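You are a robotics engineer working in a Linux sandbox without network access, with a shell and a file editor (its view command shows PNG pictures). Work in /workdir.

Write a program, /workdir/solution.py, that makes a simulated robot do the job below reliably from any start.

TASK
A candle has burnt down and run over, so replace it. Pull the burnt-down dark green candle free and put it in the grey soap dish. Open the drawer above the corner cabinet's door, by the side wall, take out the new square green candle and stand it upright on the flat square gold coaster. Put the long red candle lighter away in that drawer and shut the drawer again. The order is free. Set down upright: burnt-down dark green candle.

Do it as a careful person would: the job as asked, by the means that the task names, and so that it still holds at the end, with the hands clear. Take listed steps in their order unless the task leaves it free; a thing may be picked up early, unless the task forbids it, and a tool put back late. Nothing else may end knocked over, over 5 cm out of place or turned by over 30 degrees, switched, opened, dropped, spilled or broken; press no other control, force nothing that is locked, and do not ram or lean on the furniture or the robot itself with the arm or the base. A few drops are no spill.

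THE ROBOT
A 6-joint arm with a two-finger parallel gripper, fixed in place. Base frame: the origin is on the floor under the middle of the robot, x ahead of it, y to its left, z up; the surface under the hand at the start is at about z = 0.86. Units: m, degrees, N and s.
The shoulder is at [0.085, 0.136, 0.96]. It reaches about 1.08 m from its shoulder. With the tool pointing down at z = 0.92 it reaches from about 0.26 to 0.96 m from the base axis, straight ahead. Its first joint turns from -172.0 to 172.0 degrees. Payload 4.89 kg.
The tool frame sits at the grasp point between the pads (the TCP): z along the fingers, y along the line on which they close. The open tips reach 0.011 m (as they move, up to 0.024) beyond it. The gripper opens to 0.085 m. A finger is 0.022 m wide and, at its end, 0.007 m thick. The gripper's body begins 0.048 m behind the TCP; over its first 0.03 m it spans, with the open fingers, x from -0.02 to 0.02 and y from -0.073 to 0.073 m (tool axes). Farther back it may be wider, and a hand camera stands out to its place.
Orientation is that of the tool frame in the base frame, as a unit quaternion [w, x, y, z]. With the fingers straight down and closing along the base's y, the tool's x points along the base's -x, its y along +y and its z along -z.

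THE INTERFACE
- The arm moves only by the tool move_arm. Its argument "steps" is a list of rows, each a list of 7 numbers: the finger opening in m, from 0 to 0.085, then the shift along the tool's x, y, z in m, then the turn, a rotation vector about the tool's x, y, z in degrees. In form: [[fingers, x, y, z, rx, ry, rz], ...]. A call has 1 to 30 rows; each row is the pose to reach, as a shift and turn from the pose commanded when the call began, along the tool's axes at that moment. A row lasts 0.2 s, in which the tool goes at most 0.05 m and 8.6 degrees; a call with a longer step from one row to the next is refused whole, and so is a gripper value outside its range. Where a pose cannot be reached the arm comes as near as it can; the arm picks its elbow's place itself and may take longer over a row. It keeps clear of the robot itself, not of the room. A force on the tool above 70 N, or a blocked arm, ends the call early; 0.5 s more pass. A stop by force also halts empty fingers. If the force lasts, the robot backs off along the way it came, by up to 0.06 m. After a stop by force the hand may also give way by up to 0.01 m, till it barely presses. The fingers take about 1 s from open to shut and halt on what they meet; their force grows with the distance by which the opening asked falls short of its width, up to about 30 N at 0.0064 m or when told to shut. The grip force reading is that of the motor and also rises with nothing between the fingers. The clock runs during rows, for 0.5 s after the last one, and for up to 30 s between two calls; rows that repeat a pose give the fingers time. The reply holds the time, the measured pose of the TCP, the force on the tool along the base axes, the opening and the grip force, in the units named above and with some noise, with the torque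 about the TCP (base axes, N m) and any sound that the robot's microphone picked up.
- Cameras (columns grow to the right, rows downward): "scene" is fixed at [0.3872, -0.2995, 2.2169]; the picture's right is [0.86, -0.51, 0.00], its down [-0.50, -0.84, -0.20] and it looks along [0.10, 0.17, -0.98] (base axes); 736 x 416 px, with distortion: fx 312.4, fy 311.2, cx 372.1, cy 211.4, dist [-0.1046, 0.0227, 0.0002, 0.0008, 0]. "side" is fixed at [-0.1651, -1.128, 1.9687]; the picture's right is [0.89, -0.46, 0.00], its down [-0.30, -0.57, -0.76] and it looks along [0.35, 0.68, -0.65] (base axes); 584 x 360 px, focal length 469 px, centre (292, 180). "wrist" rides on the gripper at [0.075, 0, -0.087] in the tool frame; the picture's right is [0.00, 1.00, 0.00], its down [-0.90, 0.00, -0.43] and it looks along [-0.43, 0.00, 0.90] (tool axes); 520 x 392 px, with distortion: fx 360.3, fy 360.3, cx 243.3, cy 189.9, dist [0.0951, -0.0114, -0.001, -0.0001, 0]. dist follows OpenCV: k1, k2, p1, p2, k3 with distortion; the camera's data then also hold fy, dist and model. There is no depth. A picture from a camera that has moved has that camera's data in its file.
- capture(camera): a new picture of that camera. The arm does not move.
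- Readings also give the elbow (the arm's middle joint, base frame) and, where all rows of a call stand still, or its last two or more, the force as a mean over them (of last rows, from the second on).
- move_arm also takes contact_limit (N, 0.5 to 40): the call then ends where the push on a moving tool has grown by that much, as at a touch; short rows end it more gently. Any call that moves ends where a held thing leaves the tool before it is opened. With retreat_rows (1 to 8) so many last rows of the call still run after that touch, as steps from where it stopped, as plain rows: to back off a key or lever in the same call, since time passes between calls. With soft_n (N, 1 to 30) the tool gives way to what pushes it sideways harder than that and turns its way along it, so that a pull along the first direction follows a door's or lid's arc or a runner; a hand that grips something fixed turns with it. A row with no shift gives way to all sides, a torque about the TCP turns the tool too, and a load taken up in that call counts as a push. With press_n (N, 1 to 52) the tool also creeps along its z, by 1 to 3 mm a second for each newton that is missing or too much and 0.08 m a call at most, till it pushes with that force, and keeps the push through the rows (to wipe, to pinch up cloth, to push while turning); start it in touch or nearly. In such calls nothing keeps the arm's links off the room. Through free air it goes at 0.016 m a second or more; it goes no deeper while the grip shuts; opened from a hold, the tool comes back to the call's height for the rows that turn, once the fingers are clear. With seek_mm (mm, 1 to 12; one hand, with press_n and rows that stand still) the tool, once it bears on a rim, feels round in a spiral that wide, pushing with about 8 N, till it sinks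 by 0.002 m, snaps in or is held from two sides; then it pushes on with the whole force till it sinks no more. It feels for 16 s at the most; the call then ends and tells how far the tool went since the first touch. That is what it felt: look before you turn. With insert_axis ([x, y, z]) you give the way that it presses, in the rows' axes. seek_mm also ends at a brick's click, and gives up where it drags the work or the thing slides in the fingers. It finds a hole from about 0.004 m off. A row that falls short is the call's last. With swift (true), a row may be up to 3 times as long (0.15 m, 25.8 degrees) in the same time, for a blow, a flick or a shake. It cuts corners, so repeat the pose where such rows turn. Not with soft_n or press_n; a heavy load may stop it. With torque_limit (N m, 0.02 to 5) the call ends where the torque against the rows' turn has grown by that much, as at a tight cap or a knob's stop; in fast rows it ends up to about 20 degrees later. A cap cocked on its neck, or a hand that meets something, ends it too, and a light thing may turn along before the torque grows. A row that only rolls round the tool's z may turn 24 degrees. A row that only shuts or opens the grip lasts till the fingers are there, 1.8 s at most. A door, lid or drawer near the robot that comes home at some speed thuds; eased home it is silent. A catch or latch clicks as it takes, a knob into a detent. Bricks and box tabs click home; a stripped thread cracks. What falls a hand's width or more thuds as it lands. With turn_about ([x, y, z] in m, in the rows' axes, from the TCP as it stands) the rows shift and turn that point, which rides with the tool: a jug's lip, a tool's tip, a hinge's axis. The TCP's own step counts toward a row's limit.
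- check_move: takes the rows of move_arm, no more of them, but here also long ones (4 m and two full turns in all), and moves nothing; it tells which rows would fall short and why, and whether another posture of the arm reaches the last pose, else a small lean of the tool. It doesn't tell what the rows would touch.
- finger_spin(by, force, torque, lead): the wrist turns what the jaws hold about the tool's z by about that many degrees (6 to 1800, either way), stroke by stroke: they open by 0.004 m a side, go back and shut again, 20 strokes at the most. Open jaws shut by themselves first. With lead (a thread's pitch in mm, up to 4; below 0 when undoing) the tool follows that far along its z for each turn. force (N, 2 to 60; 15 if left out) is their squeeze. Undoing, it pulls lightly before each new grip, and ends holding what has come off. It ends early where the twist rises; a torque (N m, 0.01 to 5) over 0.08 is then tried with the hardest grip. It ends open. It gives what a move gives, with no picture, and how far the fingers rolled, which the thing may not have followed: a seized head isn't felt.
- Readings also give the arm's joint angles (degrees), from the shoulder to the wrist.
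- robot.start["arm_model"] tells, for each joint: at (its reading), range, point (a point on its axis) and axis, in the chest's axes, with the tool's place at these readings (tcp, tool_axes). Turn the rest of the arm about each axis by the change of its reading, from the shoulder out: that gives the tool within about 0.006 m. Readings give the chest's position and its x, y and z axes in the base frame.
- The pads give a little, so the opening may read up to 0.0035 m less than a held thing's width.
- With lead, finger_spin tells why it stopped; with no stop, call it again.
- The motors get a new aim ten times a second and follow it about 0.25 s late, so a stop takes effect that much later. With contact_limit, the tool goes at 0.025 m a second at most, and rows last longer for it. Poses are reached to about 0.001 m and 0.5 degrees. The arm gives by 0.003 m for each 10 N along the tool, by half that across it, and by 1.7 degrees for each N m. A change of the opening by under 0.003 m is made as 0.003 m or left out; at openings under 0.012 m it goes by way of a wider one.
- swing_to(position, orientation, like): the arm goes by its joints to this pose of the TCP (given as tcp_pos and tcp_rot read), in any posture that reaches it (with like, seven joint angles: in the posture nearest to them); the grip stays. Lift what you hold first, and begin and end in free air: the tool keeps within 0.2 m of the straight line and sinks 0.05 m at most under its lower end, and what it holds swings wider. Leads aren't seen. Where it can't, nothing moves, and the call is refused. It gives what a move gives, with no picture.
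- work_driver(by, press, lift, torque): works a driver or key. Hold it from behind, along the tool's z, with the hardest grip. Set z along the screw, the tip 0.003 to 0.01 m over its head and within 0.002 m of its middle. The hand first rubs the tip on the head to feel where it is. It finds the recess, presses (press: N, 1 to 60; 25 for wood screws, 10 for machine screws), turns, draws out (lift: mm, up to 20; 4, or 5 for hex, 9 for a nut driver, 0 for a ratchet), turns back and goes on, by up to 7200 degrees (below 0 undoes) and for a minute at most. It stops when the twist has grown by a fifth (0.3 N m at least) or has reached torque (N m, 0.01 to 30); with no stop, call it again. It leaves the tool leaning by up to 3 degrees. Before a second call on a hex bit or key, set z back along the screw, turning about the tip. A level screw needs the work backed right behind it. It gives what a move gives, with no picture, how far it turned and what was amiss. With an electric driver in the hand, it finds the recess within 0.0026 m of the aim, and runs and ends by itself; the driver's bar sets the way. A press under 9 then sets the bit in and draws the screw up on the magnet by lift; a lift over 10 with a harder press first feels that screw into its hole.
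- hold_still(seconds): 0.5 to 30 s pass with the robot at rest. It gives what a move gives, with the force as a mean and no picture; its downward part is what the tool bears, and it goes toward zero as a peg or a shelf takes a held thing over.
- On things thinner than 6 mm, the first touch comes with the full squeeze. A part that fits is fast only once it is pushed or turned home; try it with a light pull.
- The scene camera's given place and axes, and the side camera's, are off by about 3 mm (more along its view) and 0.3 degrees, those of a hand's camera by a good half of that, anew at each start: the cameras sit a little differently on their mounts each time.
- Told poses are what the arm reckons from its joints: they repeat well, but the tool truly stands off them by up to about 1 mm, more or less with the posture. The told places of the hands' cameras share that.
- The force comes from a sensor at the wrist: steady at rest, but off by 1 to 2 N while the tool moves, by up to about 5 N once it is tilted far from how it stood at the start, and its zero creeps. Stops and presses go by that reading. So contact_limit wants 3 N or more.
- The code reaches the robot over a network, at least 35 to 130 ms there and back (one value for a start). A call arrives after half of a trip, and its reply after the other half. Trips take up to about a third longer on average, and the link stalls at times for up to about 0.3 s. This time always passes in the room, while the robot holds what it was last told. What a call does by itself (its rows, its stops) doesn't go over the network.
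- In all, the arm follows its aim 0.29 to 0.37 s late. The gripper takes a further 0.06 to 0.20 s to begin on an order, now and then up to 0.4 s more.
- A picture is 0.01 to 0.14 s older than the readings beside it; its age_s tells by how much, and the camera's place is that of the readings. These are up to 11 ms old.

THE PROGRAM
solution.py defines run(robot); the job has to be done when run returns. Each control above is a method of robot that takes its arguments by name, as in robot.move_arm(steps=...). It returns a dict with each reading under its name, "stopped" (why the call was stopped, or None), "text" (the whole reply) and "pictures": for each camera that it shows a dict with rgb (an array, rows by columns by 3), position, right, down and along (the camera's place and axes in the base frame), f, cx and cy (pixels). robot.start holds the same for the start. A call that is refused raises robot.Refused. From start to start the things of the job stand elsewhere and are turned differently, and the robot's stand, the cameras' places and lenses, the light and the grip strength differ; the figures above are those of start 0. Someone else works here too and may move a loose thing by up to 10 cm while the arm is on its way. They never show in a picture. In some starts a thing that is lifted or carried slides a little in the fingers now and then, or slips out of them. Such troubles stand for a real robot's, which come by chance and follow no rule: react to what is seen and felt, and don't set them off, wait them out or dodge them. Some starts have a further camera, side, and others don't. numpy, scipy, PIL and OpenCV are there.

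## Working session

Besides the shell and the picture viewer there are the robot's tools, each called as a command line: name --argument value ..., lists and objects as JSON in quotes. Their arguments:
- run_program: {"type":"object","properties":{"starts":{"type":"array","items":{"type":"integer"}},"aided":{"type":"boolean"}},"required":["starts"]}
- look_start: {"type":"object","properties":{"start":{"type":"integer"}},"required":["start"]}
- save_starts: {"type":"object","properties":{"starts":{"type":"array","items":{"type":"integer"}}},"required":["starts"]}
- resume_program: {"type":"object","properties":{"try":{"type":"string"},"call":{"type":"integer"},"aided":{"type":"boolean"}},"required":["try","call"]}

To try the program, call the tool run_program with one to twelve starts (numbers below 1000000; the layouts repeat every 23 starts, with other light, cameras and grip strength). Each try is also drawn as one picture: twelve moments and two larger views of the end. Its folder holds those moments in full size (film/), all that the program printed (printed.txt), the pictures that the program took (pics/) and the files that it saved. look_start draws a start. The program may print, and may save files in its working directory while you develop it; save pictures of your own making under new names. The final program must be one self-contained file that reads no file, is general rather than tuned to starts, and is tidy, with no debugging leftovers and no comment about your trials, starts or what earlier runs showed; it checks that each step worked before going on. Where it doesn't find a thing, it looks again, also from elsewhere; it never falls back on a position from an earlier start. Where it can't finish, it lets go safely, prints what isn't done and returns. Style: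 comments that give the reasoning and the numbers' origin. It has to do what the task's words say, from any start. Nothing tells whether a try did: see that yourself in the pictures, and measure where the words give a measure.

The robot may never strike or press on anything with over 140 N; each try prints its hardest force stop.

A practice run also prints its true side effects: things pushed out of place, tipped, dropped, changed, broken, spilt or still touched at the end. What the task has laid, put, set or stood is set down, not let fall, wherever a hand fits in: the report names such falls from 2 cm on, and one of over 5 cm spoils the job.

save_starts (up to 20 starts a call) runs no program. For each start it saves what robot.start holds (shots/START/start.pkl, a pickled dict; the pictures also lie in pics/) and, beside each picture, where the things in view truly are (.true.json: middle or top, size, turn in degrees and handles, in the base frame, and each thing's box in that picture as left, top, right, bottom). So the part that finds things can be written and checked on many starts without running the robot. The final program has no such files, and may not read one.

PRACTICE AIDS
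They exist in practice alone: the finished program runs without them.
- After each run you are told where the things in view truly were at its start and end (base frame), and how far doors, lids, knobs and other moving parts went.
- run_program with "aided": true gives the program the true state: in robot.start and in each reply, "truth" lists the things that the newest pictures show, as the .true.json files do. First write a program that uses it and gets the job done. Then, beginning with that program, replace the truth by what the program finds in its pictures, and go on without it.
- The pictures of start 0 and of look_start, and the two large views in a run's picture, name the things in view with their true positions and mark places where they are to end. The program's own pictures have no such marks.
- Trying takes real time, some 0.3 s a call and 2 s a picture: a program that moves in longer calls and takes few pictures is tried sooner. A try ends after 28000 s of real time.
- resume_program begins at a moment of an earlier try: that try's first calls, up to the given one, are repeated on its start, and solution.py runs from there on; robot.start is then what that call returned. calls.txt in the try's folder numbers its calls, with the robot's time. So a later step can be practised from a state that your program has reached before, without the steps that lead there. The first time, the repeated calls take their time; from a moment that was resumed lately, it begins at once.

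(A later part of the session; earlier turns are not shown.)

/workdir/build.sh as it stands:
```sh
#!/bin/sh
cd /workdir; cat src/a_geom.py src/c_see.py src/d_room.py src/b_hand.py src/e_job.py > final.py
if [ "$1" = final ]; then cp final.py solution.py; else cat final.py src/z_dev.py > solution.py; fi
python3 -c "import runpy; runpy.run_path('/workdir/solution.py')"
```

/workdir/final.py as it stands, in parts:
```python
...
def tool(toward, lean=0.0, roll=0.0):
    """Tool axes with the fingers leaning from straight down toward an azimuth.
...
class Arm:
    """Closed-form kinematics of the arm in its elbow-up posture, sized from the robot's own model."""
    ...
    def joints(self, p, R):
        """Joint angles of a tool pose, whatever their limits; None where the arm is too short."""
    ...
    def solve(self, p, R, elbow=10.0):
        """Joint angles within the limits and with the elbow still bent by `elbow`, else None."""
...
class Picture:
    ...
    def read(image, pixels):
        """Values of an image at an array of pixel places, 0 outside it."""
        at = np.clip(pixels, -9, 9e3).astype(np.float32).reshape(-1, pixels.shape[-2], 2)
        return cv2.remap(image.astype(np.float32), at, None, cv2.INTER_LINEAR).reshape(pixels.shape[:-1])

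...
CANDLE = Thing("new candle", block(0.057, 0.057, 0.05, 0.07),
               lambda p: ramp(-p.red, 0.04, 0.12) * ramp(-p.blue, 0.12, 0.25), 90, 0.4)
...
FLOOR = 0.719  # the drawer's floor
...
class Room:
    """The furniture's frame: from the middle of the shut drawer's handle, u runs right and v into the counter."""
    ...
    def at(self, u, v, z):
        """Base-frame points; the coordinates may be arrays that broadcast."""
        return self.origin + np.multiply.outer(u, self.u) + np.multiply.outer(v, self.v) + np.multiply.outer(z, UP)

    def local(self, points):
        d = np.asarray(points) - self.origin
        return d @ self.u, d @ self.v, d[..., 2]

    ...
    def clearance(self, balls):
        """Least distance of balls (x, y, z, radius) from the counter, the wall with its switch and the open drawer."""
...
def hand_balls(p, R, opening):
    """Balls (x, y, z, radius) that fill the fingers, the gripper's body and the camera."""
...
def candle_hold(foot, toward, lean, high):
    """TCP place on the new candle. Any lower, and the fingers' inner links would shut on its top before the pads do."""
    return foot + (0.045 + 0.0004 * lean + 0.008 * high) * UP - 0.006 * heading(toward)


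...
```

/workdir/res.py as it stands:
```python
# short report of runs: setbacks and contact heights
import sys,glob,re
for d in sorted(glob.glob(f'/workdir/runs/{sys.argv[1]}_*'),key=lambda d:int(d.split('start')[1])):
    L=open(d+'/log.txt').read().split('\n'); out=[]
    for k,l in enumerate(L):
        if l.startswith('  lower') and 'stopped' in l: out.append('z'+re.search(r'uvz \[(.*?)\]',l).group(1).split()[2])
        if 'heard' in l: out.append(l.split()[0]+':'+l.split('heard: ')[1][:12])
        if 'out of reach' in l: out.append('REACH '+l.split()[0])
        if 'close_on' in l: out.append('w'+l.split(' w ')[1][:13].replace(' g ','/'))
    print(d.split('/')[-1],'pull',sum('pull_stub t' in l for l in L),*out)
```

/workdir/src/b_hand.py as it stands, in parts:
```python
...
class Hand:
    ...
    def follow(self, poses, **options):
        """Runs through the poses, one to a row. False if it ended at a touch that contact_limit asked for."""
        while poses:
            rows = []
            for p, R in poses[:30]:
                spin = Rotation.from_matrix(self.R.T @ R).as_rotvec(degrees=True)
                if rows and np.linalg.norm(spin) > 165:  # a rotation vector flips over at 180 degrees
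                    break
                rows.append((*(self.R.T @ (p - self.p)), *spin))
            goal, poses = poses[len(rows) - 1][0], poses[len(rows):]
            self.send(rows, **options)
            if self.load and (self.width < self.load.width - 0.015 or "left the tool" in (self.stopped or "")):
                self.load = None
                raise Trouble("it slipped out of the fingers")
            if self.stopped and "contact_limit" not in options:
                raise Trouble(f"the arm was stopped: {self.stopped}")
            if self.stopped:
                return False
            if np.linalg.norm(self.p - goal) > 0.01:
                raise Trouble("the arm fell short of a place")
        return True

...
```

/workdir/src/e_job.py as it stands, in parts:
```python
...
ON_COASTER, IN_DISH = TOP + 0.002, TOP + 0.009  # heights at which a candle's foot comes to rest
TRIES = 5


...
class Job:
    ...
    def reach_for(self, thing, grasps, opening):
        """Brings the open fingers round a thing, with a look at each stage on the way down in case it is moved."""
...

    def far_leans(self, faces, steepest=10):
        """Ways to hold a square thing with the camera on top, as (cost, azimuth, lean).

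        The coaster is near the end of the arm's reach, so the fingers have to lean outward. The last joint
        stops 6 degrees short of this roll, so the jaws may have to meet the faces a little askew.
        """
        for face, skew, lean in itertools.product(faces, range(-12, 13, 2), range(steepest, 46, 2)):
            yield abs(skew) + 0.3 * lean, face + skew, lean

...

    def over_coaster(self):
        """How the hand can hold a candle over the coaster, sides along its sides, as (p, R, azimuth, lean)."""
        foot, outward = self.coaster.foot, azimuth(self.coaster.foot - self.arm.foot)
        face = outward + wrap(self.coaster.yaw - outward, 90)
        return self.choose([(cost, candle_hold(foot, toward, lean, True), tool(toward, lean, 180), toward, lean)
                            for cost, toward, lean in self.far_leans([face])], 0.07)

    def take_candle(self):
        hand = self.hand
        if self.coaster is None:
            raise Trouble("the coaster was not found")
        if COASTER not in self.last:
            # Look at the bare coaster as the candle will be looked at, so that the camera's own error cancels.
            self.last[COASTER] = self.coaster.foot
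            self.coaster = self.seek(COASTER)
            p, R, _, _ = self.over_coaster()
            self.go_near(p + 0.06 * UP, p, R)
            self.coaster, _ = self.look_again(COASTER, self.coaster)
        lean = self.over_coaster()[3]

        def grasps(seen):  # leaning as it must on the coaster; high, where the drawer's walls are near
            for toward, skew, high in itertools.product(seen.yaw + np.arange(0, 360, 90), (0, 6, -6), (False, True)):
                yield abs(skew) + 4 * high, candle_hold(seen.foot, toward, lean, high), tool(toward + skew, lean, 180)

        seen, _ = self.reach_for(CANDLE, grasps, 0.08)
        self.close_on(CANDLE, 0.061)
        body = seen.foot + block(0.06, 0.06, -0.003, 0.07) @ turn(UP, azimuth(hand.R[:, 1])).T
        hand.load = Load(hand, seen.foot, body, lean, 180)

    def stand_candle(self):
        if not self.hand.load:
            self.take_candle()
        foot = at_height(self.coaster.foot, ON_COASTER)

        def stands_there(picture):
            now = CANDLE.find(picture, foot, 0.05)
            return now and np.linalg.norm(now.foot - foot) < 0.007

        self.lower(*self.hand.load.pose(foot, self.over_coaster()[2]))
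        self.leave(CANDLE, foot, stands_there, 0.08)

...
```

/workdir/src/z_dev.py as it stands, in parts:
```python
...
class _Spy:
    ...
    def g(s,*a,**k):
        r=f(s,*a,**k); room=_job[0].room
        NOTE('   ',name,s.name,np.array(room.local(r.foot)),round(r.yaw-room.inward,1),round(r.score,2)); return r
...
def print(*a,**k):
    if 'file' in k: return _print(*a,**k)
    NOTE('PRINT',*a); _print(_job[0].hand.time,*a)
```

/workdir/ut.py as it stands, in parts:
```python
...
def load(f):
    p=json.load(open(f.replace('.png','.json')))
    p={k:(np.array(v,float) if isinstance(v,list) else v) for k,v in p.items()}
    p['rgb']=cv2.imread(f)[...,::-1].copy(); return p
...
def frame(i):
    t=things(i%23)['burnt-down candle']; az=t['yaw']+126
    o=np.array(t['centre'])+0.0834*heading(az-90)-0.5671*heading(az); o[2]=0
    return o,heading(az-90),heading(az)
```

run_program --starts '[232,237,242,244,245,246,247,248,251,252,238,234]'

```text
start 232: the program ran to its end; ended at 244 s after 115 calls; force stops 0; side effects: none; picture: runs/036_start232/film.png
truly, at the start (base frame, m): burnt-down candle middle [1.009, 0.2, 0.894], turned -81.0 degrees; soap dish middle [0.639, -0.116, 0.872], turned 35.0 degrees; corner cabinet drawer middle [0.887, -0.039, 0.737], slid to 0.0 (shut 0.0, open 0.615); candle coaster middle [1.008, 0.202, 0.861], turned -81.0 degrees; candle lighter middle [0.31, 0.266, 0.87], turned -162.0 degrees; candle lid middle [0.651, 0.403, 0.923], turned -45.0 degrees; lighter button middle [0.328, 0.272, 0.884], slid to -0.0 (shut 0.0, open 0.005); plastic scraper middle [0.657, 0.183, 0.867], turned -41.0 degrees; mouthwash cap middle [0.802, 0.279, 0.97], turned -85.0 degrees; jar candle middle [0.651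, 0.403, 0.893], turned -45.0 degrees; soap pump middle [0.826, 0.23, 1.003], slid to -0.0 (shut 0.0, open 0.009); candle snuffer middle [0.476, 0.462, 0.877], turned 133.0 degrees; mouthwash bottle middle [0.802, 0.279, 0.918], turned -85.0 degrees; tealight holder middle [0.576, 0.484, 0.873], turned -45.0 degrees; hand soap bottle middle [0.828, 0.23, 0.924], turned -72.0 degrees; bath oil cap middle [0.869, 0.176, 0.975], turned -80.0 degrees
truly, at the end (base frame, m): burnt-down candle middle [0.641, -0.115, 0.901], turned 35.0 degrees; soap dish middle [0.639, -0.116, 0.872], turned 35.0 degrees; corner cabinet drawer middle [0.887, -0.039, 0.737], slid to 0.0 (shut 0.0, open 0.615); new square candle middle [1.007, 0.203, 0.897], turned -170.0 degrees; candle coaster middle [1.008, 0.202, 0.861], turned -81.0 degrees; candle lighter middle [0.842, -0.001, 0.729], turned 135.0 degrees
truly, parts that move: corner cabinet drawer slides from 0 (shut) to 615 (open) mm: 0 at the start, 0 to 397.1 on the way, 0 at the end; lighter button slides from 0 (shut) to 5 (open) mm: -0 at the start, -0 to -0 on the way, -0 at the end; soap pump slides from 0 (shut) to 9 (open) mm: -0 at the start, -0 to -0 on the way, -0 at the end; corner cabinet door turns from 0 (shut) to 108 (open) degrees: 0 at the start, 0 to 0 on the way, 0 at the end; top vanity drawer slides from 0 (shut) to 615 (open) mm: 0 at the start, 0 to 0 on the way, 0 at the end; lighter safety slide slides from 0 (shut) to 10 (open) mm: 0 at the start, 0 to 0 on the way, 0 at the end; second vanity drawer slides from 0 (shut) to 615 (open) mm: 0 at the start, 0 to 0 on the way, 0 at the end; cool shot button slides from 0 (shut) to 4 (open) mm: -0 at the start, -0 to -0 on the way, -0 at the end
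109.8 Setback: the arm fell short of a place

start 237: the program ran to its end; ended at 210 s after 95 calls; force stops 0; side effects: none; picture: runs/036_start237/film.png
truly, at the start (base frame, m): burnt-down candle middle [0.938, 0.271, 0.894], turned -81.0 degrees; soap dish middle [0.587, 0.026, 0.872], turned 44.0 degrees; corner cabinet drawer middle [0.817, 0.032, 0.737], slid to 0.0 (shut 0.0, open 0.615); candle coaster middle [0.938, 0.273, 0.861], turned -81.0 degrees; candle lighter middle [0.338, 0.256, 0.87], turned 37.0 degrees; lighter button middle [0.323, 0.244, 0.884], slid to -0.0 (shut 0.0, open 0.005); plastic scraper middle [0.586, 0.254, 0.867], turned -41.0 degrees; soap pump middle [0.755, 0.301, 1.003], slid to -0.0 (shut 0.0, open 0.009); small dish middle [0.707, 0.149, 0.875], turned -45.0 degrees; mouthwash cap middle [0.732, 0.35, 0.97], turned -85.0 degrees; bath oil cap middle [0.799, 0.247, 0.975], turned -80.0 degrees; hand soap bottle middle [0.757, 0.301, 0.924], turned -72.0 degrees
truly, at the end (base frame, m): burnt-down candle middle [0.588, 0.027, 0.901], turned 41.0 degrees; soap dish middle [0.587, 0.026, 0.872], turned 44.0 degrees; corner cabinet drawer middle [0.817, 0.032, 0.737], slid to 0.0 (shut 0.0, open 0.615); new square candle middle [0.941, 0.273, 0.897], turned -2.0 degrees; candle coaster middle [0.938, 0.273, 0.861], turned -81.0 degrees; candle lighter middle [0.847, -0.009, 0.729], turned -45.0 degrees; vanity light switch middle [0.661, -0.519, 1.175], turned to 25.0 degrees (shut -25.0, open 25.0)
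truly, parts that move: corner cabinet drawer slides from 0 (shut) to 615 (open) mm: 0 at the start, 0 to 399.1 on the way, 0 at the end; lighter button slides from 0 (shut) to 5 (open) mm: -0 at the start, -0 to -0 on the way, -0 at the end; soap pump slides from 0 (shut) to 9 (open) mm: -0 at the start, -0 to -0 on the way, -0 at the end; vanity light switch turns from -25 (shut) to 25 (open) degrees: 25 at the start, 25 to 25 on the way, 25 at the end; corner cabinet door turns from 0 (shut) to 108 (open) degrees: 0 at the start, 0 to 0 on the way, 0 at the end; top vanity drawer slides from 0 (shut) to 615 (open) mm: 0 at the start, 0 to 0 on the way, 0 at the end; lighter safety slide slides from 0 (shut) to 10 (open) mm: 0 at the start, 0 to 0 on the way, 0 at the end; second vanity drawer slides from 0 (shut) to 615 (open) mm: 0 at the start, 0 to 0 on the way, 0 at the end

start 242: the program ran to its end; ended at 269 s after 124 calls; force stops 0; side effects: none; picture: runs/036_start242/film.png
truly, at the start (base frame, m): burnt-down candle middle [1.009, 0.341, 0.894], turned -81.0 degrees; soap dish middle [0.578, 0.132, 0.872], turned 43.0 degrees; corner cabinet drawer middle [0.887, 0.102, 0.737], slid to 0.0 (shut 0.0, open 0.615); candle lighter middle [0.416, 0.41, 0.87], turned -94.0 degrees; lighter button middle [0.418, 0.43, 0.884], slid to -0.0 (shut 0.0, open 0.005); plastic scraper middle [0.657, 0.325, 0.867], turned -41.0 degrees; lighter safety slide middle [0.421, 0.48, 0.882], slid to 0.0 (shut 0.0, open 0.01); soap pump middle [0.826, 0.371, 1.003], slid to -0.0 (shut 0.0, open 0.009); mouthwash cap middle [0.802, 0.421, 0.97], turned -85.0 degrees; candle lid middle [0.651, 0.544, 0.923], turned -45.0 degrees; small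 dish middle [0.778, 0.219, 0.875], turned -45.0 degrees; bath oil cap middle [0.869, 0.317, 0.975], turned -80.0 degrees; jar candle middle [0.651, 0.544, 0.893], turned -45.0 degrees; mouthwash bottle middle [0.802, 0.421, 0.918], turned -85.0 degrees
truly, at the end (base frame, m): burnt-down candle middle [0.576, 0.133, 0.901], turned 43.0 degrees; soap dish middle [0.578, 0.132, 0.872], turned 43.0 degrees; corner cabinet drawer middle [0.887, 0.102, 0.737], slid to 0.0 (shut 0.0, open 0.615); new square candle middle [1.007, 0.342, 0.897], turned -72.0 degrees; candle lighter middle [0.845, 0.138, 0.729], turned 135.0 degrees; vanity light switch middle [0.732, -0.449, 1.175], turned to 25.0 degrees (shut -25.0, open 25.0)
truly, parts that move: corner cabinet drawer slides from 0 (shut) to 615 (open) mm: 0 at the start, 0 to 399 on the way, 0 at the end; lighter button slides from 0 (shut) to 5 (open) mm: -0 at the start, -0 to 0.1 on the way, -0 at the end; lighter safety slide slides from 0 (shut) to 10 (open) mm: 0 at the start, 0 to 0 on the way, 0 at the end; soap pump slides from 0 (shut) to 9 (open) mm: -0 at the start, -0 to -0 on the way, -0 at the end; vanity light switch turns from -25 (shut) to 25 (open) degrees: 25 at the start, 25 to 25 on the way, 25 at the end; corner cabinet door turns from 0 (shut) to 108 (open) degrees: 0 at the start, 0 to 0 on the way, 0 at the end; top vanity drawer slides from 0 (shut) to 615 (open) mm: 0 at the start, 0 to 0 on the way, 0 at the end; second vanity drawer slides from 0 (shut) to 615 (open) mm: 0 at the start, 0 to 0 on the way, 0 at the end
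49.5 Setback: the fingers met something over the lighter
123.9 Setback: the arm fell short of a place

start 244: the program ran to its end; ended at 210 s after 93 calls; force stops 0; side effects: none; picture: runs/036_start244/film.png
truly, at the start (base frame, m): burnt-down candle middle [0.938, 0.271, 0.894], turned -81.0 degrees; soap dish middle [0.506, 0.033, 0.872], turned 25.0 degrees; corner cabinet drawer middle [0.817, 0.032, 0.737], slid to 0.0 (shut 0.0, open 0.615); candle coaster middle [0.938, 0.273, 0.861], turned -81.0 degrees; candle lighter middle [0.342, 0.304, 0.87], turned -84.0 degrees; soap pump middle [0.755, 0.301, 1.003], slid to -0.0 (shut 0.0, open 0.009); plastic scraper middle [0.586, 0.254, 0.867], turned -41.0 degrees; bath oil cap middle [0.799, 0.247, 0.975], turned -80.0 degrees; mouthwash cap middle [0.732, 0.35, 0.97], turned -85.0 degrees; small dish middle [0.707, 0.149, 0.875], turned -45.0 degrees; hand soap bottle middle [0.757, 0.301, 0.924], turned -72.0 degrees; bath oil bottle middle [0.799, 0.247, 0.919], turned -80.0 degrees; mouthwash bottle middle [0.732, 0.35, 0.918], turned -85.0 degrees; lighter button middle [0.34, 0.323, 0.884], slid to -0.0 (shut 0.0, open 0.005); candle lid middle [0.58, 0.474, 0.923], turned -45.0 degrees
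truly, at the end (base frame, m): burnt-down candle middle [0.506, 0.036, 0.901], turned 22.0 degrees; soap dish middle [0.506, 0.033, 0.872], turned 25.0 degrees; corner cabinet drawer middle [0.817, 0.032, 0.737], slid to 0.0 (shut 0.0, open 0.615); new square candle middle [0.934, 0.27, 0.897], turned 3.0 degrees; candle lighter middle [0.769, 0.067, 0.729], turned 135.0 degrees; vanity light switch middle [0.661, -0.519, 1.175], turned to 25.0 degrees (shut -25.0, open 25.0)
truly, parts that move: corner cabinet drawer slides from 0 (shut) to 615 (open) mm: 0 at the start, 0 to 398.7 on the way, 0 at the end; soap pump slides from 0 (shut) to 9 (open) mm: -0 at the start, -0 to -0 on the way, -0 at the end; lighter button slides from 0 (shut) to 5 (open) mm: -0 at the start, -0 to -0 on the way, -0 at the end; vanity light switch turns from -25 (shut) to 25 (open) degrees: 25 at the start, 25 to 25 on the way, 25 at the end; corner cabinet door turns from 0 (shut) to 108 (open) degrees: 0 at the start, 0 to 0 on the way, 0 at the end; top vanity drawer slides from 0 (shut) to 615 (open) mm: 0 at the start, 0 to 0 on the way, 0 at the end; lighter safety slide slides from 0 (shut) to 10 (open) mm: 0 at the start, 0 to 0 on the way, 0 at the end; second vanity drawer slides from 0 (shut) to 615 (open) mm: 0 at the start, 0 to 0 on the way, 0 at the end

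start 245: the program ran to its end; ended at 245 s after 100 calls; force stops 0; side effects: none; picture: runs/036_start245/film.png
truly, at the start (base frame, m): burnt-down candle middle [1.009, 0.412, 0.894], turned -81.0 degrees; soap dish middle [0.566, 0.248, 0.872], turned 59.0 degrees; corner cabinet drawer middle [0.887, 0.173, 0.737], slid to 0.0 (shut 0.0, open 0.615); candle coaster middle [1.008, 0.414, 0.861], turned -81.0 degrees; candle lighter middle [0.358, 0.463, 0.87], turned -97.0 degrees
truly, at the end (base frame, m): burnt-down candle middle [0.565, 0.247, 0.901], turned -120.0 degrees; soap dish middle [0.566, 0.248, 0.872], turned 59.0 degrees; corner cabinet drawer middle [0.887, 0.173, 0.737], slid to -0.0 (shut 0.0, open 0.615); new square candle middle [1.007, 0.414, 0.897], turned 99.0 degrees; candle coaster middle [1.008, 0.414, 0.861], turned -81.0 degrees; candle lighter middle [0.843, 0.207, 0.729], turned 135.0 degrees
truly, parts that move: corner cabinet drawer slides from 0 (shut) to 615 (open) mm: 0 at the start, 0 to 397 on the way, -0 at the end; corner cabinet door turns from 0 (shut) to 108 (open) degrees: 0 at the start, 0 to 0 on the way, 0 at the end; lighter button slides from 0 (shut) to 5 (open) mm: -0 at the start, -0 to -0 on the way, -0 at the end; top vanity drawer slides from 0 (shut) to 615 (open) mm: 0 at the start, 0 to 0 on the way, 0 at the end; lighter safety slide slides from 0 (shut) to 10 (open) mm: 0 at the start, 0 to 0 on the way, 0 at the end; soap pump slides from 0 (shut) to 9 (open) mm: -0 at the start, -0 to -0 on the way, -0 at the end

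start 246: the program ran to its end; ended at 308 s after 130 calls; force stops 0; side effects: none; picture: runs/036_start246/film.png
truly, at the start (base frame, m): burnt-down candle middle [1.009, 0.412, 0.894], turned -81.0 degrees; soap dish middle [0.36, 0.33, 0.872], turned -43.0 degrees; corner cabinet drawer middle [0.887, 0.173, 0.737], slid to 0.0 (shut 0.0, open 0.615); candle coaster middle [1.008, 0.414, 0.861], turned -81.0 degrees; candle lighter middle [0.396, 0.514, 0.87], turned -55.0 degrees
truly, at the end (base frame, m): burnt-down candle middle [0.365, 0.333, 0.901], turned 137.0 degrees; soap dish middle [0.36, 0.33, 0.872], turned -43.0 degrees; corner cabinet drawer middle [0.887, 0.173, 0.737], slid to 0.0 (shut 0.0, open 0.615); new square candle middle [1.013, 0.415, 0.897], turned 9.0 degrees; candle coaster middle [1.008, 0.414, 0.861], turned -81.0 degrees; candle lighter middle [0.918, 0.137, 0.729], turned -45.0 degrees
truly, parts that move: corner cabinet drawer slides from 0 (shut) to 615 (open) mm: 0 at the start, 0 to 399.5 on the way, 0 at the end; corner cabinet door turns from 0 (shut) to 108 (open) degrees: 0 at the start, 0 to 0 on the way, 0 at the end; lighter button slides from 0 (shut) to 5 (open) mm: -0 at the start, -0 to -0 on the way, -0 at the end; top vanity drawer slides from 0 (shut) to 615 (open) mm: 0 at the start, 0 to 0 on the way, 0 at the end; lighter safety slide slides from 0 (shut) to 10 (open) mm: 0 at the start, 0 to 0 on the way, 0 at the end; second vanity drawer slides from 0 (shut) to 615 (open) mm: 0 at the start, 0 to 0 on the way, 0 at the end; soap pump slides from 0 (shut) to 9 (open) mm: -0 at the start, -0 to -0 on the way, -0 at the end
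128.9 Setback: the arm fell short of a place

start 247: the program ran to its end; ended at 268 s after 136 calls; force stops 0; side effects: none; picture: runs/036_start247/film.png
truly, at the start (base frame, m): burnt-down candle middle [0.938, 0.27, 0.894], turned -81.0 degrees; soap dish middle [0.557, -0.049, 0.872], turned 129.0 degrees; corner cabinet drawer middle [0.817, 0.032, 0.737], slid to 0.0 (shut 0.0, open 0.615); candle coaster middle [0.938, 0.272, 0.861], turned -81.0 degrees; candle lighter middle [0.332, 0.423, 0.87], turned 179.0 degrees; soap pump middle [0.755, 0.3, 1.003], slid to -0.0 (shut 0.0, open 0.009); mouthwash cap middle [0.732, 0.35, 0.97], turned -85.0 degrees; plastic scraper middle [0.586, 0.254, 0.867], turned -41.0 degrees; candle lid middle [0.58, 0.474, 0.923], turned -45.0 degrees; lighter safety slide middle [0.402, 0.421, 0.882], slid to 0.0 (shut 0.0, open 0.01); lighter button middle [0.352, 0.422, 0.884], slid to -0.0 (shut 0.0, open 0.005); jar candle middle [0.58, 0.474, 0.893], turned -45.0 degrees; mouthwash bottle middle [0.732, 0.35, 0.918], turned -85.0 degrees; bath oil cap middle [0.799, 0.246, 0.975], turned -80.0 degrees; hand soap bottle middle [0.757, 0.301, 0.924], turned -72.0 degrees; small dish middle [0.707, 0.148, 0.875], turned -45.0 degrees
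truly, at the end (base frame, m): burnt-down candle middle [0.558, -0.049, 0.901], turned -49.0 degrees; soap dish middle [0.557, -0.049, 0.872], turned 129.0 degrees; corner cabinet drawer middle [0.817, 0.032, 0.737], slid to -0.0 (shut 0.0, open 0.615); candle coaster middle [0.938, 0.272, 0.861], turned -81.0 degrees; candle lighter middle [0.772, 0.067, 0.729], turned 135.0 degrees
truly, parts that move: corner cabinet drawer slides from 0 (shut) to 615 (open) mm: 0 at the start, 0 to 397.7 on the way, -0 at the end; soap pump slides from 0 (shut) to 9 (open) mm: -0 at the start, -0 to -0 on the way, -0 at the end; lighter safety slide slides from 0 (shut) to 10 (open) mm: 0 at the start, 0 to 0 on the way, 0 at the end; lighter button slides from 0 (shut) to 5 (open) mm: -0 at the start, -0 to -0 on the way, -0 at the end; corner cabinet door turns from 0 (shut) to 108 (open) degrees: 0 at the start, 0 to 0 on the way, 0 at the end; spray bottle trigger turns from 0 (shut) to 20 (open) degrees: -0 at the start, -0 to -0 on the way, -0 at the end; top vanity drawer slides from 0 (shut) to 615 (open) mm: 0 at the start, 0 to 0 on the way, 0 at the end
142.4 Setback: it slipped out of the fingers
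221.6 Setback: the hand cannot get at it
232.3 Setback: the hand cannot get at it
234.7 Setback: the hand cannot get at it
236.9 Setback: the hand cannot get at it
239.5 Setback: the hand cannot get at it
239.5 Not done: stand the new candle on the coaster (the hand cannot get at it).

start 248: the program ran to its end; ended at 206 s after 94 calls; force stops 0; side effects: none; picture: runs/036_start248/film.png
truly, at the start (base frame, m): burnt-down candle middle [1.009, 0.2, 0.894], turned -81.0 degrees; soap dish middle [0.522, 0.123, 0.872], turned 152.0 degrees; corner cabinet drawer middle [0.887, -0.039, 0.737], slid to 0.0 (shut 0.0, open 0.615); candle coaster middle [1.008, 0.202, 0.861], turned -81.0 degrees; candle lighter middle [0.301, 0.307, 0.87], turned -123.0 degrees
truly, at the end (base frame, m): burnt-down candle middle [0.522, 0.122, 0.901], turned -30.0 degrees; soap dish middle [0.522, 0.123, 0.872], turned 152.0 degrees; corner cabinet drawer middle [0.887, -0.039, 0.737], slid to -0.0 (shut 0.0, open 0.615); new square candle middle [1.011, 0.202, 0.897], turned 100.0 degrees; candle coaster middle [1.008, 0.202, 0.861], turned -81.0 degrees; candle lighter middle [0.843, -0.001, 0.729], turned 135.0 degrees
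truly, parts that move: corner cabinet drawer slides from 0 (shut) to 615 (open) mm: 0 at the start, 0 to 396.9 on the way, -0 at the end; corner cabinet door turns from 0 (shut) to 108 (open) degrees: 0 at the start, 0 to 0 on the way, 0 at the end; lighter button slides from 0 (shut) to 5 (open) mm: -0 at the start, -0 to -0 on the way, -0 at the end; top vanity drawer slides from 0 (shut) to 615 (open) mm: 0 at the start, 0 to 0 on the way, 0 at the end; spray bottle trigger turns from 0 (shut) to 20 (open) degrees: -0 at the start, -0 to -0 on the way, -0 at the end; lighter safety slide slides from 0 (shut) to 10 (open) mm: 0 at the start, 0 to 0 on the way, 0 at the end; soap pump slides from 0 (shut) to 9 (open) mm: -0 at the start, -0 to -0 on the way, -0 at the end

start 251: the program ran to its end; ended at 235 s after 102 calls; force stops 0; side effects: none; picture: runs/036_start251/film.png
truly, at the start (base frame, m): burnt-down candle middle [0.938, 0.342, 0.894], turned -81.0 degrees; soap dish middle [0.638, 0.077, 0.872], turned 49.0 degrees; corner cabinet drawer middle [0.817, 0.103, 0.737], slid to 0.0 (shut 0.0, open 0.615); candle coaster middle [0.938, 0.343, 0.861], turned -81.0 degrees; candle lighter middle [0.257, 0.475, 0.87], turned 139.0 degrees; hair dryer middle [0.923, 0.09, 0.883], turned -45.0 degrees; small dish middle [0.707, 0.219, 0.875], turned -45.0 degrees
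truly, at the end (base frame, m): burnt-down candle middle [0.638, 0.078, 0.901], turned 48.0 degrees; soap dish middle [0.638, 0.077, 0.872], turned 49.0 degrees; corner cabinet drawer middle [0.817, 0.103, 0.737], slid to -0.0 (shut 0.0, open 0.615); new square candle middle [0.942, 0.343, 0.897], turned -173.0 degrees; candle coaster middle [0.938, 0.343, 0.861], turned -81.0 degrees; candle lighter middle [0.771, 0.138, 0.729], turned 135.0 degrees
truly, parts that move: corner cabinet drawer slides from 0 (shut) to 615 (open) mm: 0 at the start, 0 to 398.4 on the way, -0 at the end; corner cabinet door turns from 0 (shut) to 108 (open) degrees: 0 at the start, 0 to 0 on the way, 0 at the end; lighter button slides from 0 (shut) to 5 (open) mm: -0 at the start, -0 to -0 on the way, -0 at the end; top vanity drawer slides from 0 (shut) to 615 (open) mm: 0 at the start, 0 to 0 on the way, 0 at the end; lighter safety slide slides from 0 (shut) to 10 (open) mm: 0 at the start, 0 to 0 on the way, 0 at the end; second vanity drawer slides from 0 (shut) to 615 (open) mm: 0 at the start, 0 to 0 on the way, 0 at the end; spray bottle trigger turns from 0 (shut) to 20 (open) degrees: -0 at the start, -0 to -0 on the way, -0 at the end; soap pump slides from 0 (shut) to 9 (open) mm: -0 at the start, -0 to -0 on the way, -0 at the end
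50.5 Setback: the fingers met something over the lighter

start 252: the program ran to its end; ended at 258 s after 118 calls; force stops 0; side effects: none; picture: runs/036_start252/film.png
truly, at the start (base frame, m): burnt-down candle middle [0.938, 0.271, 0.894], turned -81.0 degrees; soap dish middle [0.312, 0.311, 0.872], turned 112.0 degrees; corner cabinet drawer middle [0.817, 0.032, 0.737], slid to 0.0 (shut 0.0, open 0.615); candle coaster middle [0.938, 0.273, 0.861], turned -81.0 degrees; candle lighter middle [0.357, 0.179, 0.87], turned -138.0 degrees; vanity light switch middle [0.661, -0.519, 1.175], turned to 25.0 degrees (shut -25.0, open 25.0); small dish middle [0.707, 0.149, 0.875], turned -45.0 degrees
truly, at the end (base frame, m): burnt-down candle middle [0.309, 0.312, 0.901], turned 109.0 degrees; soap dish middle [0.312, 0.311, 0.872], turned 112.0 degrees; corner cabinet drawer middle [0.817, 0.032, 0.737], slid to 0.0 (shut 0.0, open 0.615); new square candle middle [0.94, 0.275, 0.897], turned -87.0 degrees; candle coaster middle [0.938, 0.273, 0.861], turned -81.0 degrees; candle lighter middle [0.772, 0.065, 0.729], turned 135.0 degrees; vanity light switch middle [0.661, -0.519, 1.175], turned to 25.0 degrees (shut -25.0, open 25.0)
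truly, parts that move: corner cabinet drawer slides from 0 (shut) to 615 (open) mm: 0 at the start, 0 to 397.2 on the way, 0 at the end; vanity light switch turns from -25 (shut) to 25 (open) degrees: 25 at the start, 25 to 25 on the way, 25 at the end; corner cabinet door turns from 0 (shut) to 108 (open) degrees: 0 at the start, 0 to 0 on the way, 0 at the end; lighter button slides from 0 (shut) to 5 (open) mm: -0 at the start, -0 to -0 on the way, -0 at the end; top vanity drawer slides from 0 (shut) to 615 (open) mm: 0 at the start, 0 to 0 on the way, 0 at the end; soap pump slides from 0 (shut) to 9 (open) mm: -0 at the start, -0 to -0 on the way, -0 at the end; lighter safety slide slides from 0 (shut) to 10 (open) mm: 0 at the start, 0 to 0 on the way, 0 at the end; second vanity drawer slides from 0 (shut) to 615 (open) mm: 0 at the start, 0 to 0 on the way, 0 at the end
105.5 Setback: the arm fell short of a place

start 238: the program ran to its end; ended at 264 s after 116 calls; force stops 0; side effects: none; picture: runs/036_start238/film.png
truly, at the start (base frame, m): burnt-down candle middle [1.009, 0.341, 0.894], turned -81.0 degrees; soap dish middle [0.331, 0.324, 0.872], turned -81.0 degrees; corner cabinet drawer middle [0.887, 0.102, 0.737], slid to 0.0 (shut 0.0, open 0.615); candle coaster middle [1.008, 0.343, 0.861], turned -81.0 degrees; candle lighter middle [0.469, 0.432, 0.87], turned 145.0 degrees; lighter button middle [0.485, 0.421, 0.884], slid to -0.0 (shut 0.0, open 0.005); lighter safety slide middle [0.527, 0.393, 0.882], slid to 0.0 (shut 0.0, open 0.01); candle lid middle [0.651, 0.544, 0.923], turned -45.0 degrees; plastic scraper middle [0.657, 0.325, 0.867], turned -41.0 degrees; candle snuffer middle [0.476,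 0.604, 0.877], turned 133.0 degrees; jar candle middle [0.651, 0.544, 0.893], turned -45.0 degrees; mouthwash cap middle [0.802, 0.421, 0.97], turned -85.0 degrees; soap pump middle [0.826, 0.371, 1.003], slid to -0.0 (shut 0.0, open 0.009); tealight holder middle [0.576, 0.626, 0.873], turned -45.0 degrees; mouthwash bottle middle [0.802, 0.421, 0.918], turned -85.0 degrees; spray bottle trigger middle [0.547, 0.774, 1.085], turned to -0.0 degrees (shut 0.0, open 20.0)
truly, at the end (base frame, m): burnt-down candle middle [0.33, 0.324, 0.901], turned 94.0 degrees; soap dish middle [0.331, 0.324, 0.872], turned -81.0 degrees; corner cabinet drawer middle [0.887, 0.102, 0.737], slid to 0.0 (shut 0.0, open 0.615); new square candle middle [1.007, 0.345, 0.897], turned 94.0 degrees; candle coaster middle [1.008, 0.343, 0.861], turned -81.0 degrees; candle lighter middle [0.847, 0.132, 0.729], turned 135.0 degrees
truly, parts that move: corner cabinet drawer slides from 0 (shut) to 615 (open) mm: 0 at the start, 0 to 399 on the way, 0 at the end; lighter button slides from 0 (shut) to 5 (open) mm: -0 at the start, -0 to -0 on the way, -0 at the end; lighter safety slide slides from 0 (shut) to 10 (open) mm: 0 at the start, 0 to 0 on the way, 0 at the end; soap pump slides from 0 (shut) to 9 (open) mm: -0 at the start, -0 to -0 on the way, -0 at the end; spray bottle trigger turns from 0 (shut) to 20 (open) degrees: -0 at the start, -0 to -0 on the way, -0 at the end; corner cabinet door turns from 0 (shut) to 108 (open) degrees: 0 at the start, 0 to 0 on the way, 0 at the end; top vanity drawer slides from 0 (shut) to 615 (open) mm: 0 at the start, 0 to 0 on the way, 0 at the end; second vanity drawer slides from 0 (shut) to 615 (open) mm: 0 at the start, 0 to 0 on the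 way, 0 at the end
112.2 Setback: the arm fell short of a place

start 234: the program ran to its end; ended at 216 s after 97 calls; force stops 0; side effects: none; picture: runs/036_start234/film.png
truly, at the start (base frame, m): burnt-down candle middle [1.009, 0.342, 0.894], turned -81.0 degrees; soap dish middle [0.481, 0.248, 0.872], turned -108.0 degrees; corner cabinet drawer middle [0.887, 0.103, 0.737], slid to 0.0 (shut 0.0, open 0.615); candle lighter middle [0.46, 0.395, 0.87], turned 34.0 degrees
truly, at the end (base frame, m): burnt-down candle middle [0.482, 0.246, 0.901], turned 68.0 degrees; soap dish middle [0.481, 0.248, 0.872], turned -108.0 degrees; corner cabinet drawer middle [0.887, 0.103, 0.737], slid to -0.0 (shut 0.0, open 0.615); new square candle middle [1.008, 0.341, 0.897], turned 94.0 degrees; candle lighter middle [0.92, 0.062, 0.729], turned -45.0 degrees
truly, parts that move: corner cabinet drawer slides from 0 (shut) to 615 (open) mm: 0 at the start, 0 to 399.2 on the way, -0 at the end; corner cabinet door turns from 0 (shut) to 108 (open) degrees: 0 at the start, 0 to 0 on the way, 0 at the end; top vanity drawer slides from 0 (shut) to 615 (open) mm: 0 at the start, 0 to 0 on the way, 0 at the end; soap pump slides from 0 (shut) to 9 (open) mm: -0 at the start, -0 to -0 on the way, -0 at the end; lighter safety slide slides from 0 (shut) to 10 (open) mm: 0 at the start, 0 to 0 on the way, 0 at the end; lighter button slides from 0 (shut) to 5 (open) mm: -0 at the start, -0 to -0 on the way, -0 at the end; second vanity drawer slides from 0 (shut) to 615 (open) mm: 0 at the start, 0 to 0 on the way, 0 at the end
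```

```bash
cd /workdir && python3 res.py 036; grep -B3 "fell short" runs/036_start232/log.txt | cut -c1-200;  tail -62 runs/036_start247/log.txt | head -48| cut -c1-200
```

```text
036_start232 pull 11 w0.0281/28.9 z0.7506 w0.0616/28.7 w0.0616/28.6 z0.8971 w0.0569/28.6 z0.9166 move_drawer:click stoppe
036_start234 pull 7 w0.0281/43.9 z0.7468 w0.0632/41.5 z0.8995 w0.0569/42.3 z0.9357 move_drawer:click stoppe
036_start237 pull 7 w0.0281/35.8 z0.7471 w0.0633/35.2 z0.8962 w0.0588/35.2 z0.9185 move_drawer:click stoppe
036_start238 pull 11 w0.0281/36.0 z0.7468 w0.0633/34.7 w0.0614/35.5 z0.8947 w0.0573/35.2 z0.9166 move_drawer:click stoppe
036_start242 pull 11 w0.0281/25.2 z0.7466 w0.0627/25.5 w0.0612/25.8 z0.8983 w0.0566/25.3 z0.9345 move_drawer:click stoppe
036_start244 pull 5 w0.0281/37.9 z0.7461 w0.0632/36.1 z0.8973 w0.0568/37.5 z0.9173 move_drawer:click stoppe
036_start245 pull 7 w0.0281/38.6 z0.7577 w0.0611/38.4 z0.8982 w0.0567/38.4 z0.9276 move_drawer:click stoppe
036_start246 pull 15 w0.0281/40.8 z0.749 w0.0612/39.8 w0.0612/40.2 z0.9002 w0.0569/40.0 z0.9219 move_drawer:click stoppe
036_start247 pull 25 w0.0281/25.1 z0.7465 w0.0634/24.3 w0.0627/24.2 w0.062/24.6 z0.8948 move_drawer:click stoppe
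036_start248 pull 7 w0.0281/40.7 z0.7468 w0.0616/39.9 z0.8954 w0.0569/40.3 z0.9129 move_drawer:click stoppe
036_start251 pull 5 w0.0281/40.4 z0.7468 w0.064/38.0 z0.8988 w0.0567/38.6 z0.9107 move_drawer:click stoppe
036_start252 pull 12 w0.0281/41.1 z0.7464 w0.0634/41.0 w0.0619/39.7 z0.8947 w0.0569/40.1 z0.9191 move_drawer:click stoppe
  pull_stub t 108.1 uvz [-0.0865  0.5597  0.8878] q [  4.  72.  16. 101.  89. 172.] F [-2.2, -4.8, -14.4] w 0.0616 g 27.7
  pull_stub t 108.9 uvz [-0.0865  0.5597  0.8878] q [  4.  72.  16. 101.  89. 172.] F [-1.5, -4.6, -17.4] w 0.0616 g 27.6
  pull_stub t 109.8 uvz [-0.0878  0.561   0.9029] q [  4.  72.  14. 100.  88. 172.] F [-0.9, 0.2, -0.9] w 0.0616 g 27.8
PRINT Setback: the arm fell short of a place
  leave t 196.6 uvz [-0.1236  0.0642  0.9953] q [-27.  -2. 115. 118.  81. 115.] F [0.3, 0.0, 0.4] w 0.0719 g 0.0
look 29 wrist discard_stub-leave
    search burnt-down candle [-0.1233  0.0713  0.869 ] 266.8 0.94
    refine burnt-down candle [-0.1234  0.0731  0.869 ] 264.1 0.94
    search soap dish [-0.1219  0.0727  0.86  ] 80.8 0.86
  view t 201.9 uvz [-0.0988  0.5334  1.0701] q [  8.  45.  45. 109.  86. 171.] F [0.4, -1.0, 1.5] w 0.0851 g 0.1
look 30 wrist stand_candle-view
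    search coaster [-0.0782  0.5684  0.86  ] -33.2 0.88
    refine coaster [-0.0783  0.5689  0.86  ] -36.4 0.88
  go_near t 204.2 uvz [-0.0807  0.5628  0.9778] q [  8.  61.  24.  96.  88. 174.] F [-0.1, -0.5, 0.3] w 0.0851 g 0.0
look 31 wrist stand_candle-look_again
    search coaster [-0.0783  0.5689  0.86  ] -33.2 0.87
    refine coaster [-0.0786  0.5683  0.86  ] -36.2 0.87
  view t 211.9 uvz [-0.0833 -0.2065  1.0732] q [-58. -11. 110.  99.  90. -18.] F [0.7, 0.2, 0.8] w 0.0851 g 0.2
look 32 wrist stand_candle-view
    search new candle [-0.     -0.2002  0.86  ] -45.2 0.0
    search new candle [ 0.1526 -0.2431  0.719 ] 2.8 0.66
    refine new candle [ 0.1689 -0.2433  0.719 ] 11.4 0.66
  go_near t 219.0 uvz [-0.0031 -0.2429  1.0699] q [-63.  -4. 108. 111.  85. 139.] F [0.4, -0.1, 0.9] w 0.0799 g 0.1
  go_near t 221.6 uvz [ 0.1621 -0.2448  0.8974] q [-58.  27.  96. 132.  85. 150.] F [0.6, -0.1, 1.0] w 0.0799 g 0.0
look 33 wrist stand_candle-look_again
    search new candle [ 0.1689 -0.2433  0.86  ] -45.2 0.0
    search new candle [ 0.1795 -0.2412  0.719 ] 8.8 0.88
    refine new candle [ 0.1776 -0.2415  0.719 ] 12.9 0.88
PRINT Setback: the hand cannot get at it
  back_off t 223.8 uvz [ 0.1622 -0.2444  1.0003] q [-58.  21.  89. 118.  85. 150.] F [1.2, 0.2, -0.1] w 0.0799 g 0.0
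  view t 231.4 uvz [ 0.0395 -0.2415  1.0697] q [-59.   7.  94. 100.  90. -14.] F [0.1, 0.2, 0.1] w 0.0851 g 0.0
  view t 232.3 uvz [ 0.0506 -0.2417  1.0699] q [-58.   8.  92. 100.  90. -14.] F [0.2, 0.8, 0.5] w 0.0851 g 0.1
look 34 wrist stand_candle-view
    search new candle [ 0.1776 -0.2415  0.86  ] -45.2 0.0
    search new candle [ 0.1733 -0.2415  0.719 ] 8.8 0.77
    refine new candle [ 0.176  -0.2415  0.719 ] 12.3 0.77
PRINT Setback: the hand cannot get at it
  view t 234.7 uvz [ 0.0509 -0.2426  1.0696] q [-58.   8.  92. 100.  90. -14.] F [0.7, 0.2, 0.6] w 0.0851 g 0.1
look 35 wrist stand_candle-view
    search new candle [ 0.176  -0.2415  0.86  ] -45.2 0.0
    search new candle [ 0.1717 -0.2415  0.719 ] 14.8 0.77
    refine new candle [ 0.1762 -0.2411  0.719 ] 12.1 0.77
PRINT Setback: the hand cannot get at it
  view t 236.9 uvz [ 0.0502 -0.2417  1.0711] q [-58.   8.  92. 100.  90. -14.] F [0.1, 0.2, 0.5] w 0.0851 g 0.1
look 36 wrist stand_candle-view
    search new candle [ 0.1762 -0.2411  0.86  ] -45.2 0.0
    search new candle [ 0.174  -0.2433  0.719 ] 14.8 0.77
    refine new candle [ 0.176  -0.2417  0.719 ] 12.7 0.77
PRINT Setback: the hand cannot get at it
  view t 239.5 uvz [ 0.0514 -0.2411  1.07  ] q [-58.   8.  92. 100.  90. -14.] F [0.0, -0.3, 0.5] w 0.0851 g 0.0
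look 37 wrist stand_candle-view
    search new candle [ 0.176  -0.2417  0.86  ] -45.2 0.0
```

```bash
cd /workdir && ls runs/036_start247/pics | tail -12; python3 - <<'EOF'
import pickle,numpy as np,glob
from PIL import Image
ims=[]
for n in (32,33,34):
    c=pickle.load(open(glob.glob(f'runs/036_start247/cap{n:03d}*')[0],'rb')); ims.append(np.asarray(c['pic']['rgb'],np.uint8))
Image.fromarray(np.hstack(ims)).save('v/a.png')
G={}; exec(open('final.py').read(),G); globals().update(G)
start=pickle.load(open('shots/17/start.pkl','rb')); arm=Arm(start)
room=Room(*c['room'][:2]); room.pulled=c['room'][2]; print(room.inward,room.origin,room.pulled)
foot=room.at(0.1776,-0.2415,FLOOR)
for toward in 12.9+np.arange(0,360,90):
  for lean in (10,0,-10):
    for high in (0,1):
        p=candle_hold(foot,room.inward+toward,lean,high); R=tool(room.inward+toward,lean,180); q=arm.joints(p,R)
        B=hand_balls(p,R,0.08); g=[room.clearance(B[k:k+1]) for k in range(len(B))]; k=np.argmin(g)
        print(toward,lean,high,q.round(),arm.solve(p,R) is not None,round(g[k],4),k,np.round(room.local(B[k,:3]),3))
EOF
```

```text
139_wrist.json
139_wrist.png
143_wrist.json
143_wrist.png
148_wrist.json
148_wrist.png
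150_wrist.json
150_wrist.png
152_wrist.json
152_wrist.png
154_wrist.json
154_wrist.png
45.17406799427155 [ 0.59452569 -0.18687819  0.        ] 0.39823898273153
12.9 10 0 [-59.  43.  88. 126.  81.  62.] True -0.0106 2 [ 0.222 -0.242  0.759]
12.9 10 1 [-59.  42.  87. 125.  81.  62.] True -0.0106 2 [ 0.222 -0.242  0.767]
12.9 0 0 [-56.  43.  90. 133.  90.  66.] True -0.0103 2 [ 0.222 -0.244  0.756]
12.9 0 1 [-56.  42.  90. 132.  90.  66.] True -0.0103 2 [ 0.222 -0.244  0.764]
12.9 -10 0 [-53.  43.  92. 139.  99.  69.] True -0.011 10 [ 0.222 -0.241  0.778]
12.9 -10 1 [-53.  43.  92. 138.  99.  69.] True -0.011 10 [ 0.222 -0.241  0.786]
102.9 10 0 [-54.  46.  80. 117.  94. -22.] True -0.0217 31 [ 0.232 -0.229  1.049]
102.9 10 1 [-54.  46.  80. 116.  94. -22.] True -0.0217 31 [ 0.232 -0.229  1.057]
102.9 0 0 [-56.  43.  89. 132.  90. -24.] True 0.0015 12 [ 0.202 -0.295  0.801]
102.9 0 1 [-56.  42.  89. 131.  90. -24.] True 0.0063 12 [ 0.202 -0.295  0.809]
102.9 -10 0 [-57.  42.  97. 148.  86. -25.] True 0.0068 12 [ 0.196 -0.297  0.797]
102.9 -10 1 [-57.  41.  97. 147.  86. -25.] True 0.0092 12 [ 0.196 -0.297  0.805]
192.9 10 0 [ -52.   42.   92.  138.   99. -110.] True -0.0093 1 [ 0.22  -0.233  0.761]
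192.9 10 1 [ -52.   42.   92.  137.   99. -110.] True -0.0093 1 [ 0.22  -0.233  0.769]
192.9 0 0 [ -55.   42.   90.  133.   90. -113.] True -0.009 1 [ 0.22  -0.232  0.756]
192.9 0 1 [ -55.   42.   90.  132.   90. -113.] True -0.009 1 [ 0.22  -0.232  0.764]
192.9 -10 0 [ -59.   44.   88.  127.   81. -117.] True -0.0097 9 [ 0.22  -0.235  0.776]
192.9 -10 1 [ -59.   43.   88.  127.   81. -117.] True -0.0097 9 [ 0.22  -0.235  0.784]
282.9 10 0 [-58.  40.  99. 148.  86. 155.] True -0.0036 33 [ 0.232 -0.229  0.88 ]
282.9 10 1 [-58.  39.  99. 147.  86. 155.] True -0.0036 33 [ 0.232 -0.229  0.888]
282.9 0 0 [-56.  42.  91. 133.  90. 156.] True -0.0217 33 [ 0.25  -0.225  0.864]
282.9 0 1 [-56.  41.  91. 133.  90. 156.] True -0.0217 33 [ 0.25  -0.225  0.872]
282.9 -10 0 [-55.  46.  82. 119.  94. 158.] True -0.0375 33 [ 0.265 -0.221  0.845]
282.9 -10 1 [-55.  45.  82. 118.  94. 158.] True -0.0375 33 [ 0.265 -0.221  0.853]
```

View /workdir/v/a.png

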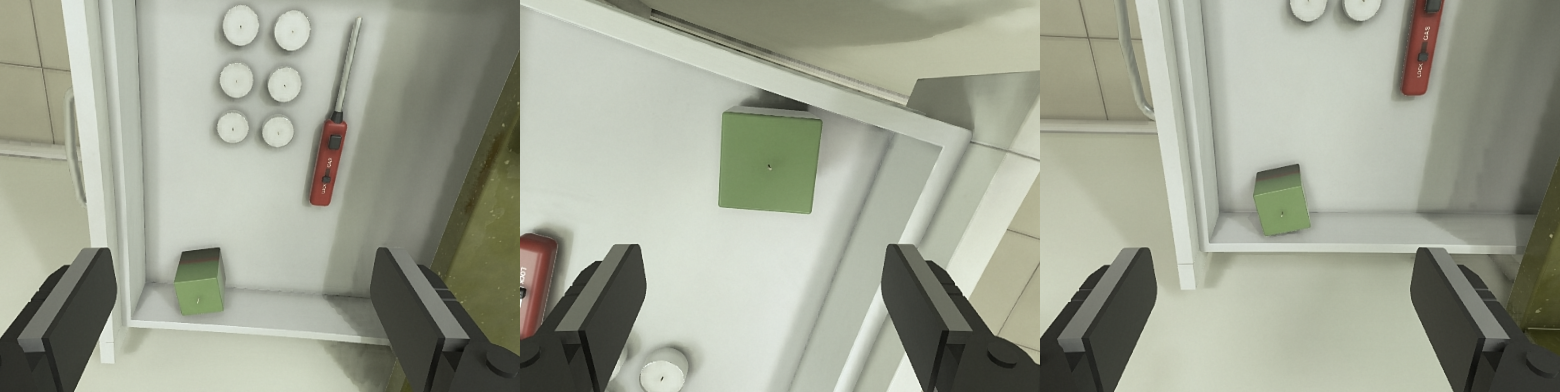

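```bash
cd /workdir && python3 - <<'EOF'
def sub(path, a, b):
    s=open(path).read(); assert s.count(a)==1,(path,a,s.count(a)); open(path,'w').write(s.replace(a,b))
A,B,E='src/a_geom.py','src/b_hand.py','src/e_job.py'
sub(B,"""            if np.linalg.norm(self.p - goal) > 0.01:
""","""            if np.linalg.norm(self.p - goal) > 0.025:  # more than it springs up when the wax lets go
""")
sub(E,"def far_leans(self, faces, steepest=10):","def far_leans(self, faces, leans=LEANS):")
sub(E,"range(steepest, 46, 2))","leans)")
sub(E,"TRIES = 5\n","LEANS = range(10, 46, 2)\nTRIES = 5\n")
sub(E,"def over_coaster(self):","def over_coaster(self, leans=LEANS):")
sub(E,"self.far_leans([face])]","self.far_leans([face], leans)]")
sub(E,"""        lean = self.over_coaster()[3]

        def grasps(seen):  # leaning as it must on the coaster; high, where the drawer's walls are near
            for toward, skew, high in itertools.product(seen.yaw + np.arange(0, 360, 90), (0, 6, -6), (False, True)):
                yield abs(skew) + 4 * high, candle_hold(seen.foot, toward, lean, high), tool(toward + skew, lean, 180)

        seen, _ = self.reach_for(CANDLE, grasps, 0.08)
""","""        least = self.over_coaster()[3]

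        def grasps(seen):  # leaning as it must on the coaster; higher or leaning more where the walls are near
            for toward, skew, lean, high in itertools.product(seen.yaw + np.arange(0, 360, 90), (0, 6, -6),
                                                              range(least, max(least, 34) + 1, 4), (False, True)):
                cost = abs(skew) + 0.5 * (lean - least) + 4 * high
                yield cost, candle_hold(seen.foot, toward, lean, high), tool(toward + skew, lean, 180), lean

        seen, (lean,) = self.reach_for(CANDLE, grasps, 0.08)
""")
sub(E,"self.over_coaster()[2]))","self.over_coaster([self.hand.load.lean])[2]))")
EOF
./build.sh; grep -h "refine new candle" runs/03[3-9]*/log.txt | awk '$6<0.8' | head -0
python3 - <<'EOF'
import glob,re
for d in sorted(glob.glob('/workdir/runs/03[3-9]*')):
    L=[l for l in open(d+'/log.txt') if 'refine new candle' in l and '0.719' in l]
    if L: print(d[-12:],L[1 if len(L)>1 else 0].strip()[18:], '->', L[-1].strip()[18:])
EOF
python3 - <<'EOF'
exec(open('/workdir/ut.py').read())
S={}
for i in range(23):
    o,u,v=frame(i); S.setdefault(tuple(np.round(o[:2],2)),[]).append(i)
print(S)
EOF
```

```text
/033_start20 [ 0.0787 -0.23    0.719 ] -26.8 0.84 -> [ 0.0781 -0.2298  0.719 ] -26.9 0.83
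s/033_start3 [ 0.1582 -0.1846  0.719 ] 15.7 0.86 -> [ 0.1581 -0.1847  0.719 ] 16.0 0.88
s/033_start9 [ 0.0497 -0.2174  0.719 ] -25.0 0.84 -> [ 0.0503 -0.2153  0.719 ] -25.2 0.85
{(np.float64(0.6), np.float64(-0.19)): [0, 7, 14, 17, 22], (np.float64(0.67), np.float64(-0.19)): [1], (np.float64(0.67), np.float64(-0.26)): [2, 5, 18], (np.float64(0.67), np.float64(-0.05)): [3, 6, 15, 16], (np.float64(0.67), np.float64(-0.12)): [4, 8, 10, 12, 13], (np.float64(0.51), np.float64(0.34)): [9], (np.float64(0.63), np.float64(-0.15)): [11], (np.float64(0.66), np.float64(0.29)): [19], (np.float64(0.6), np.float64(-0.12)): [20, 21]}Traceback (most recent call last):
  File "<stdin>", line 3, in <module>
FileNotFoundError: [Errno 2] No such file or directory: '/workdir/runs/034_start20/log.txt'
```

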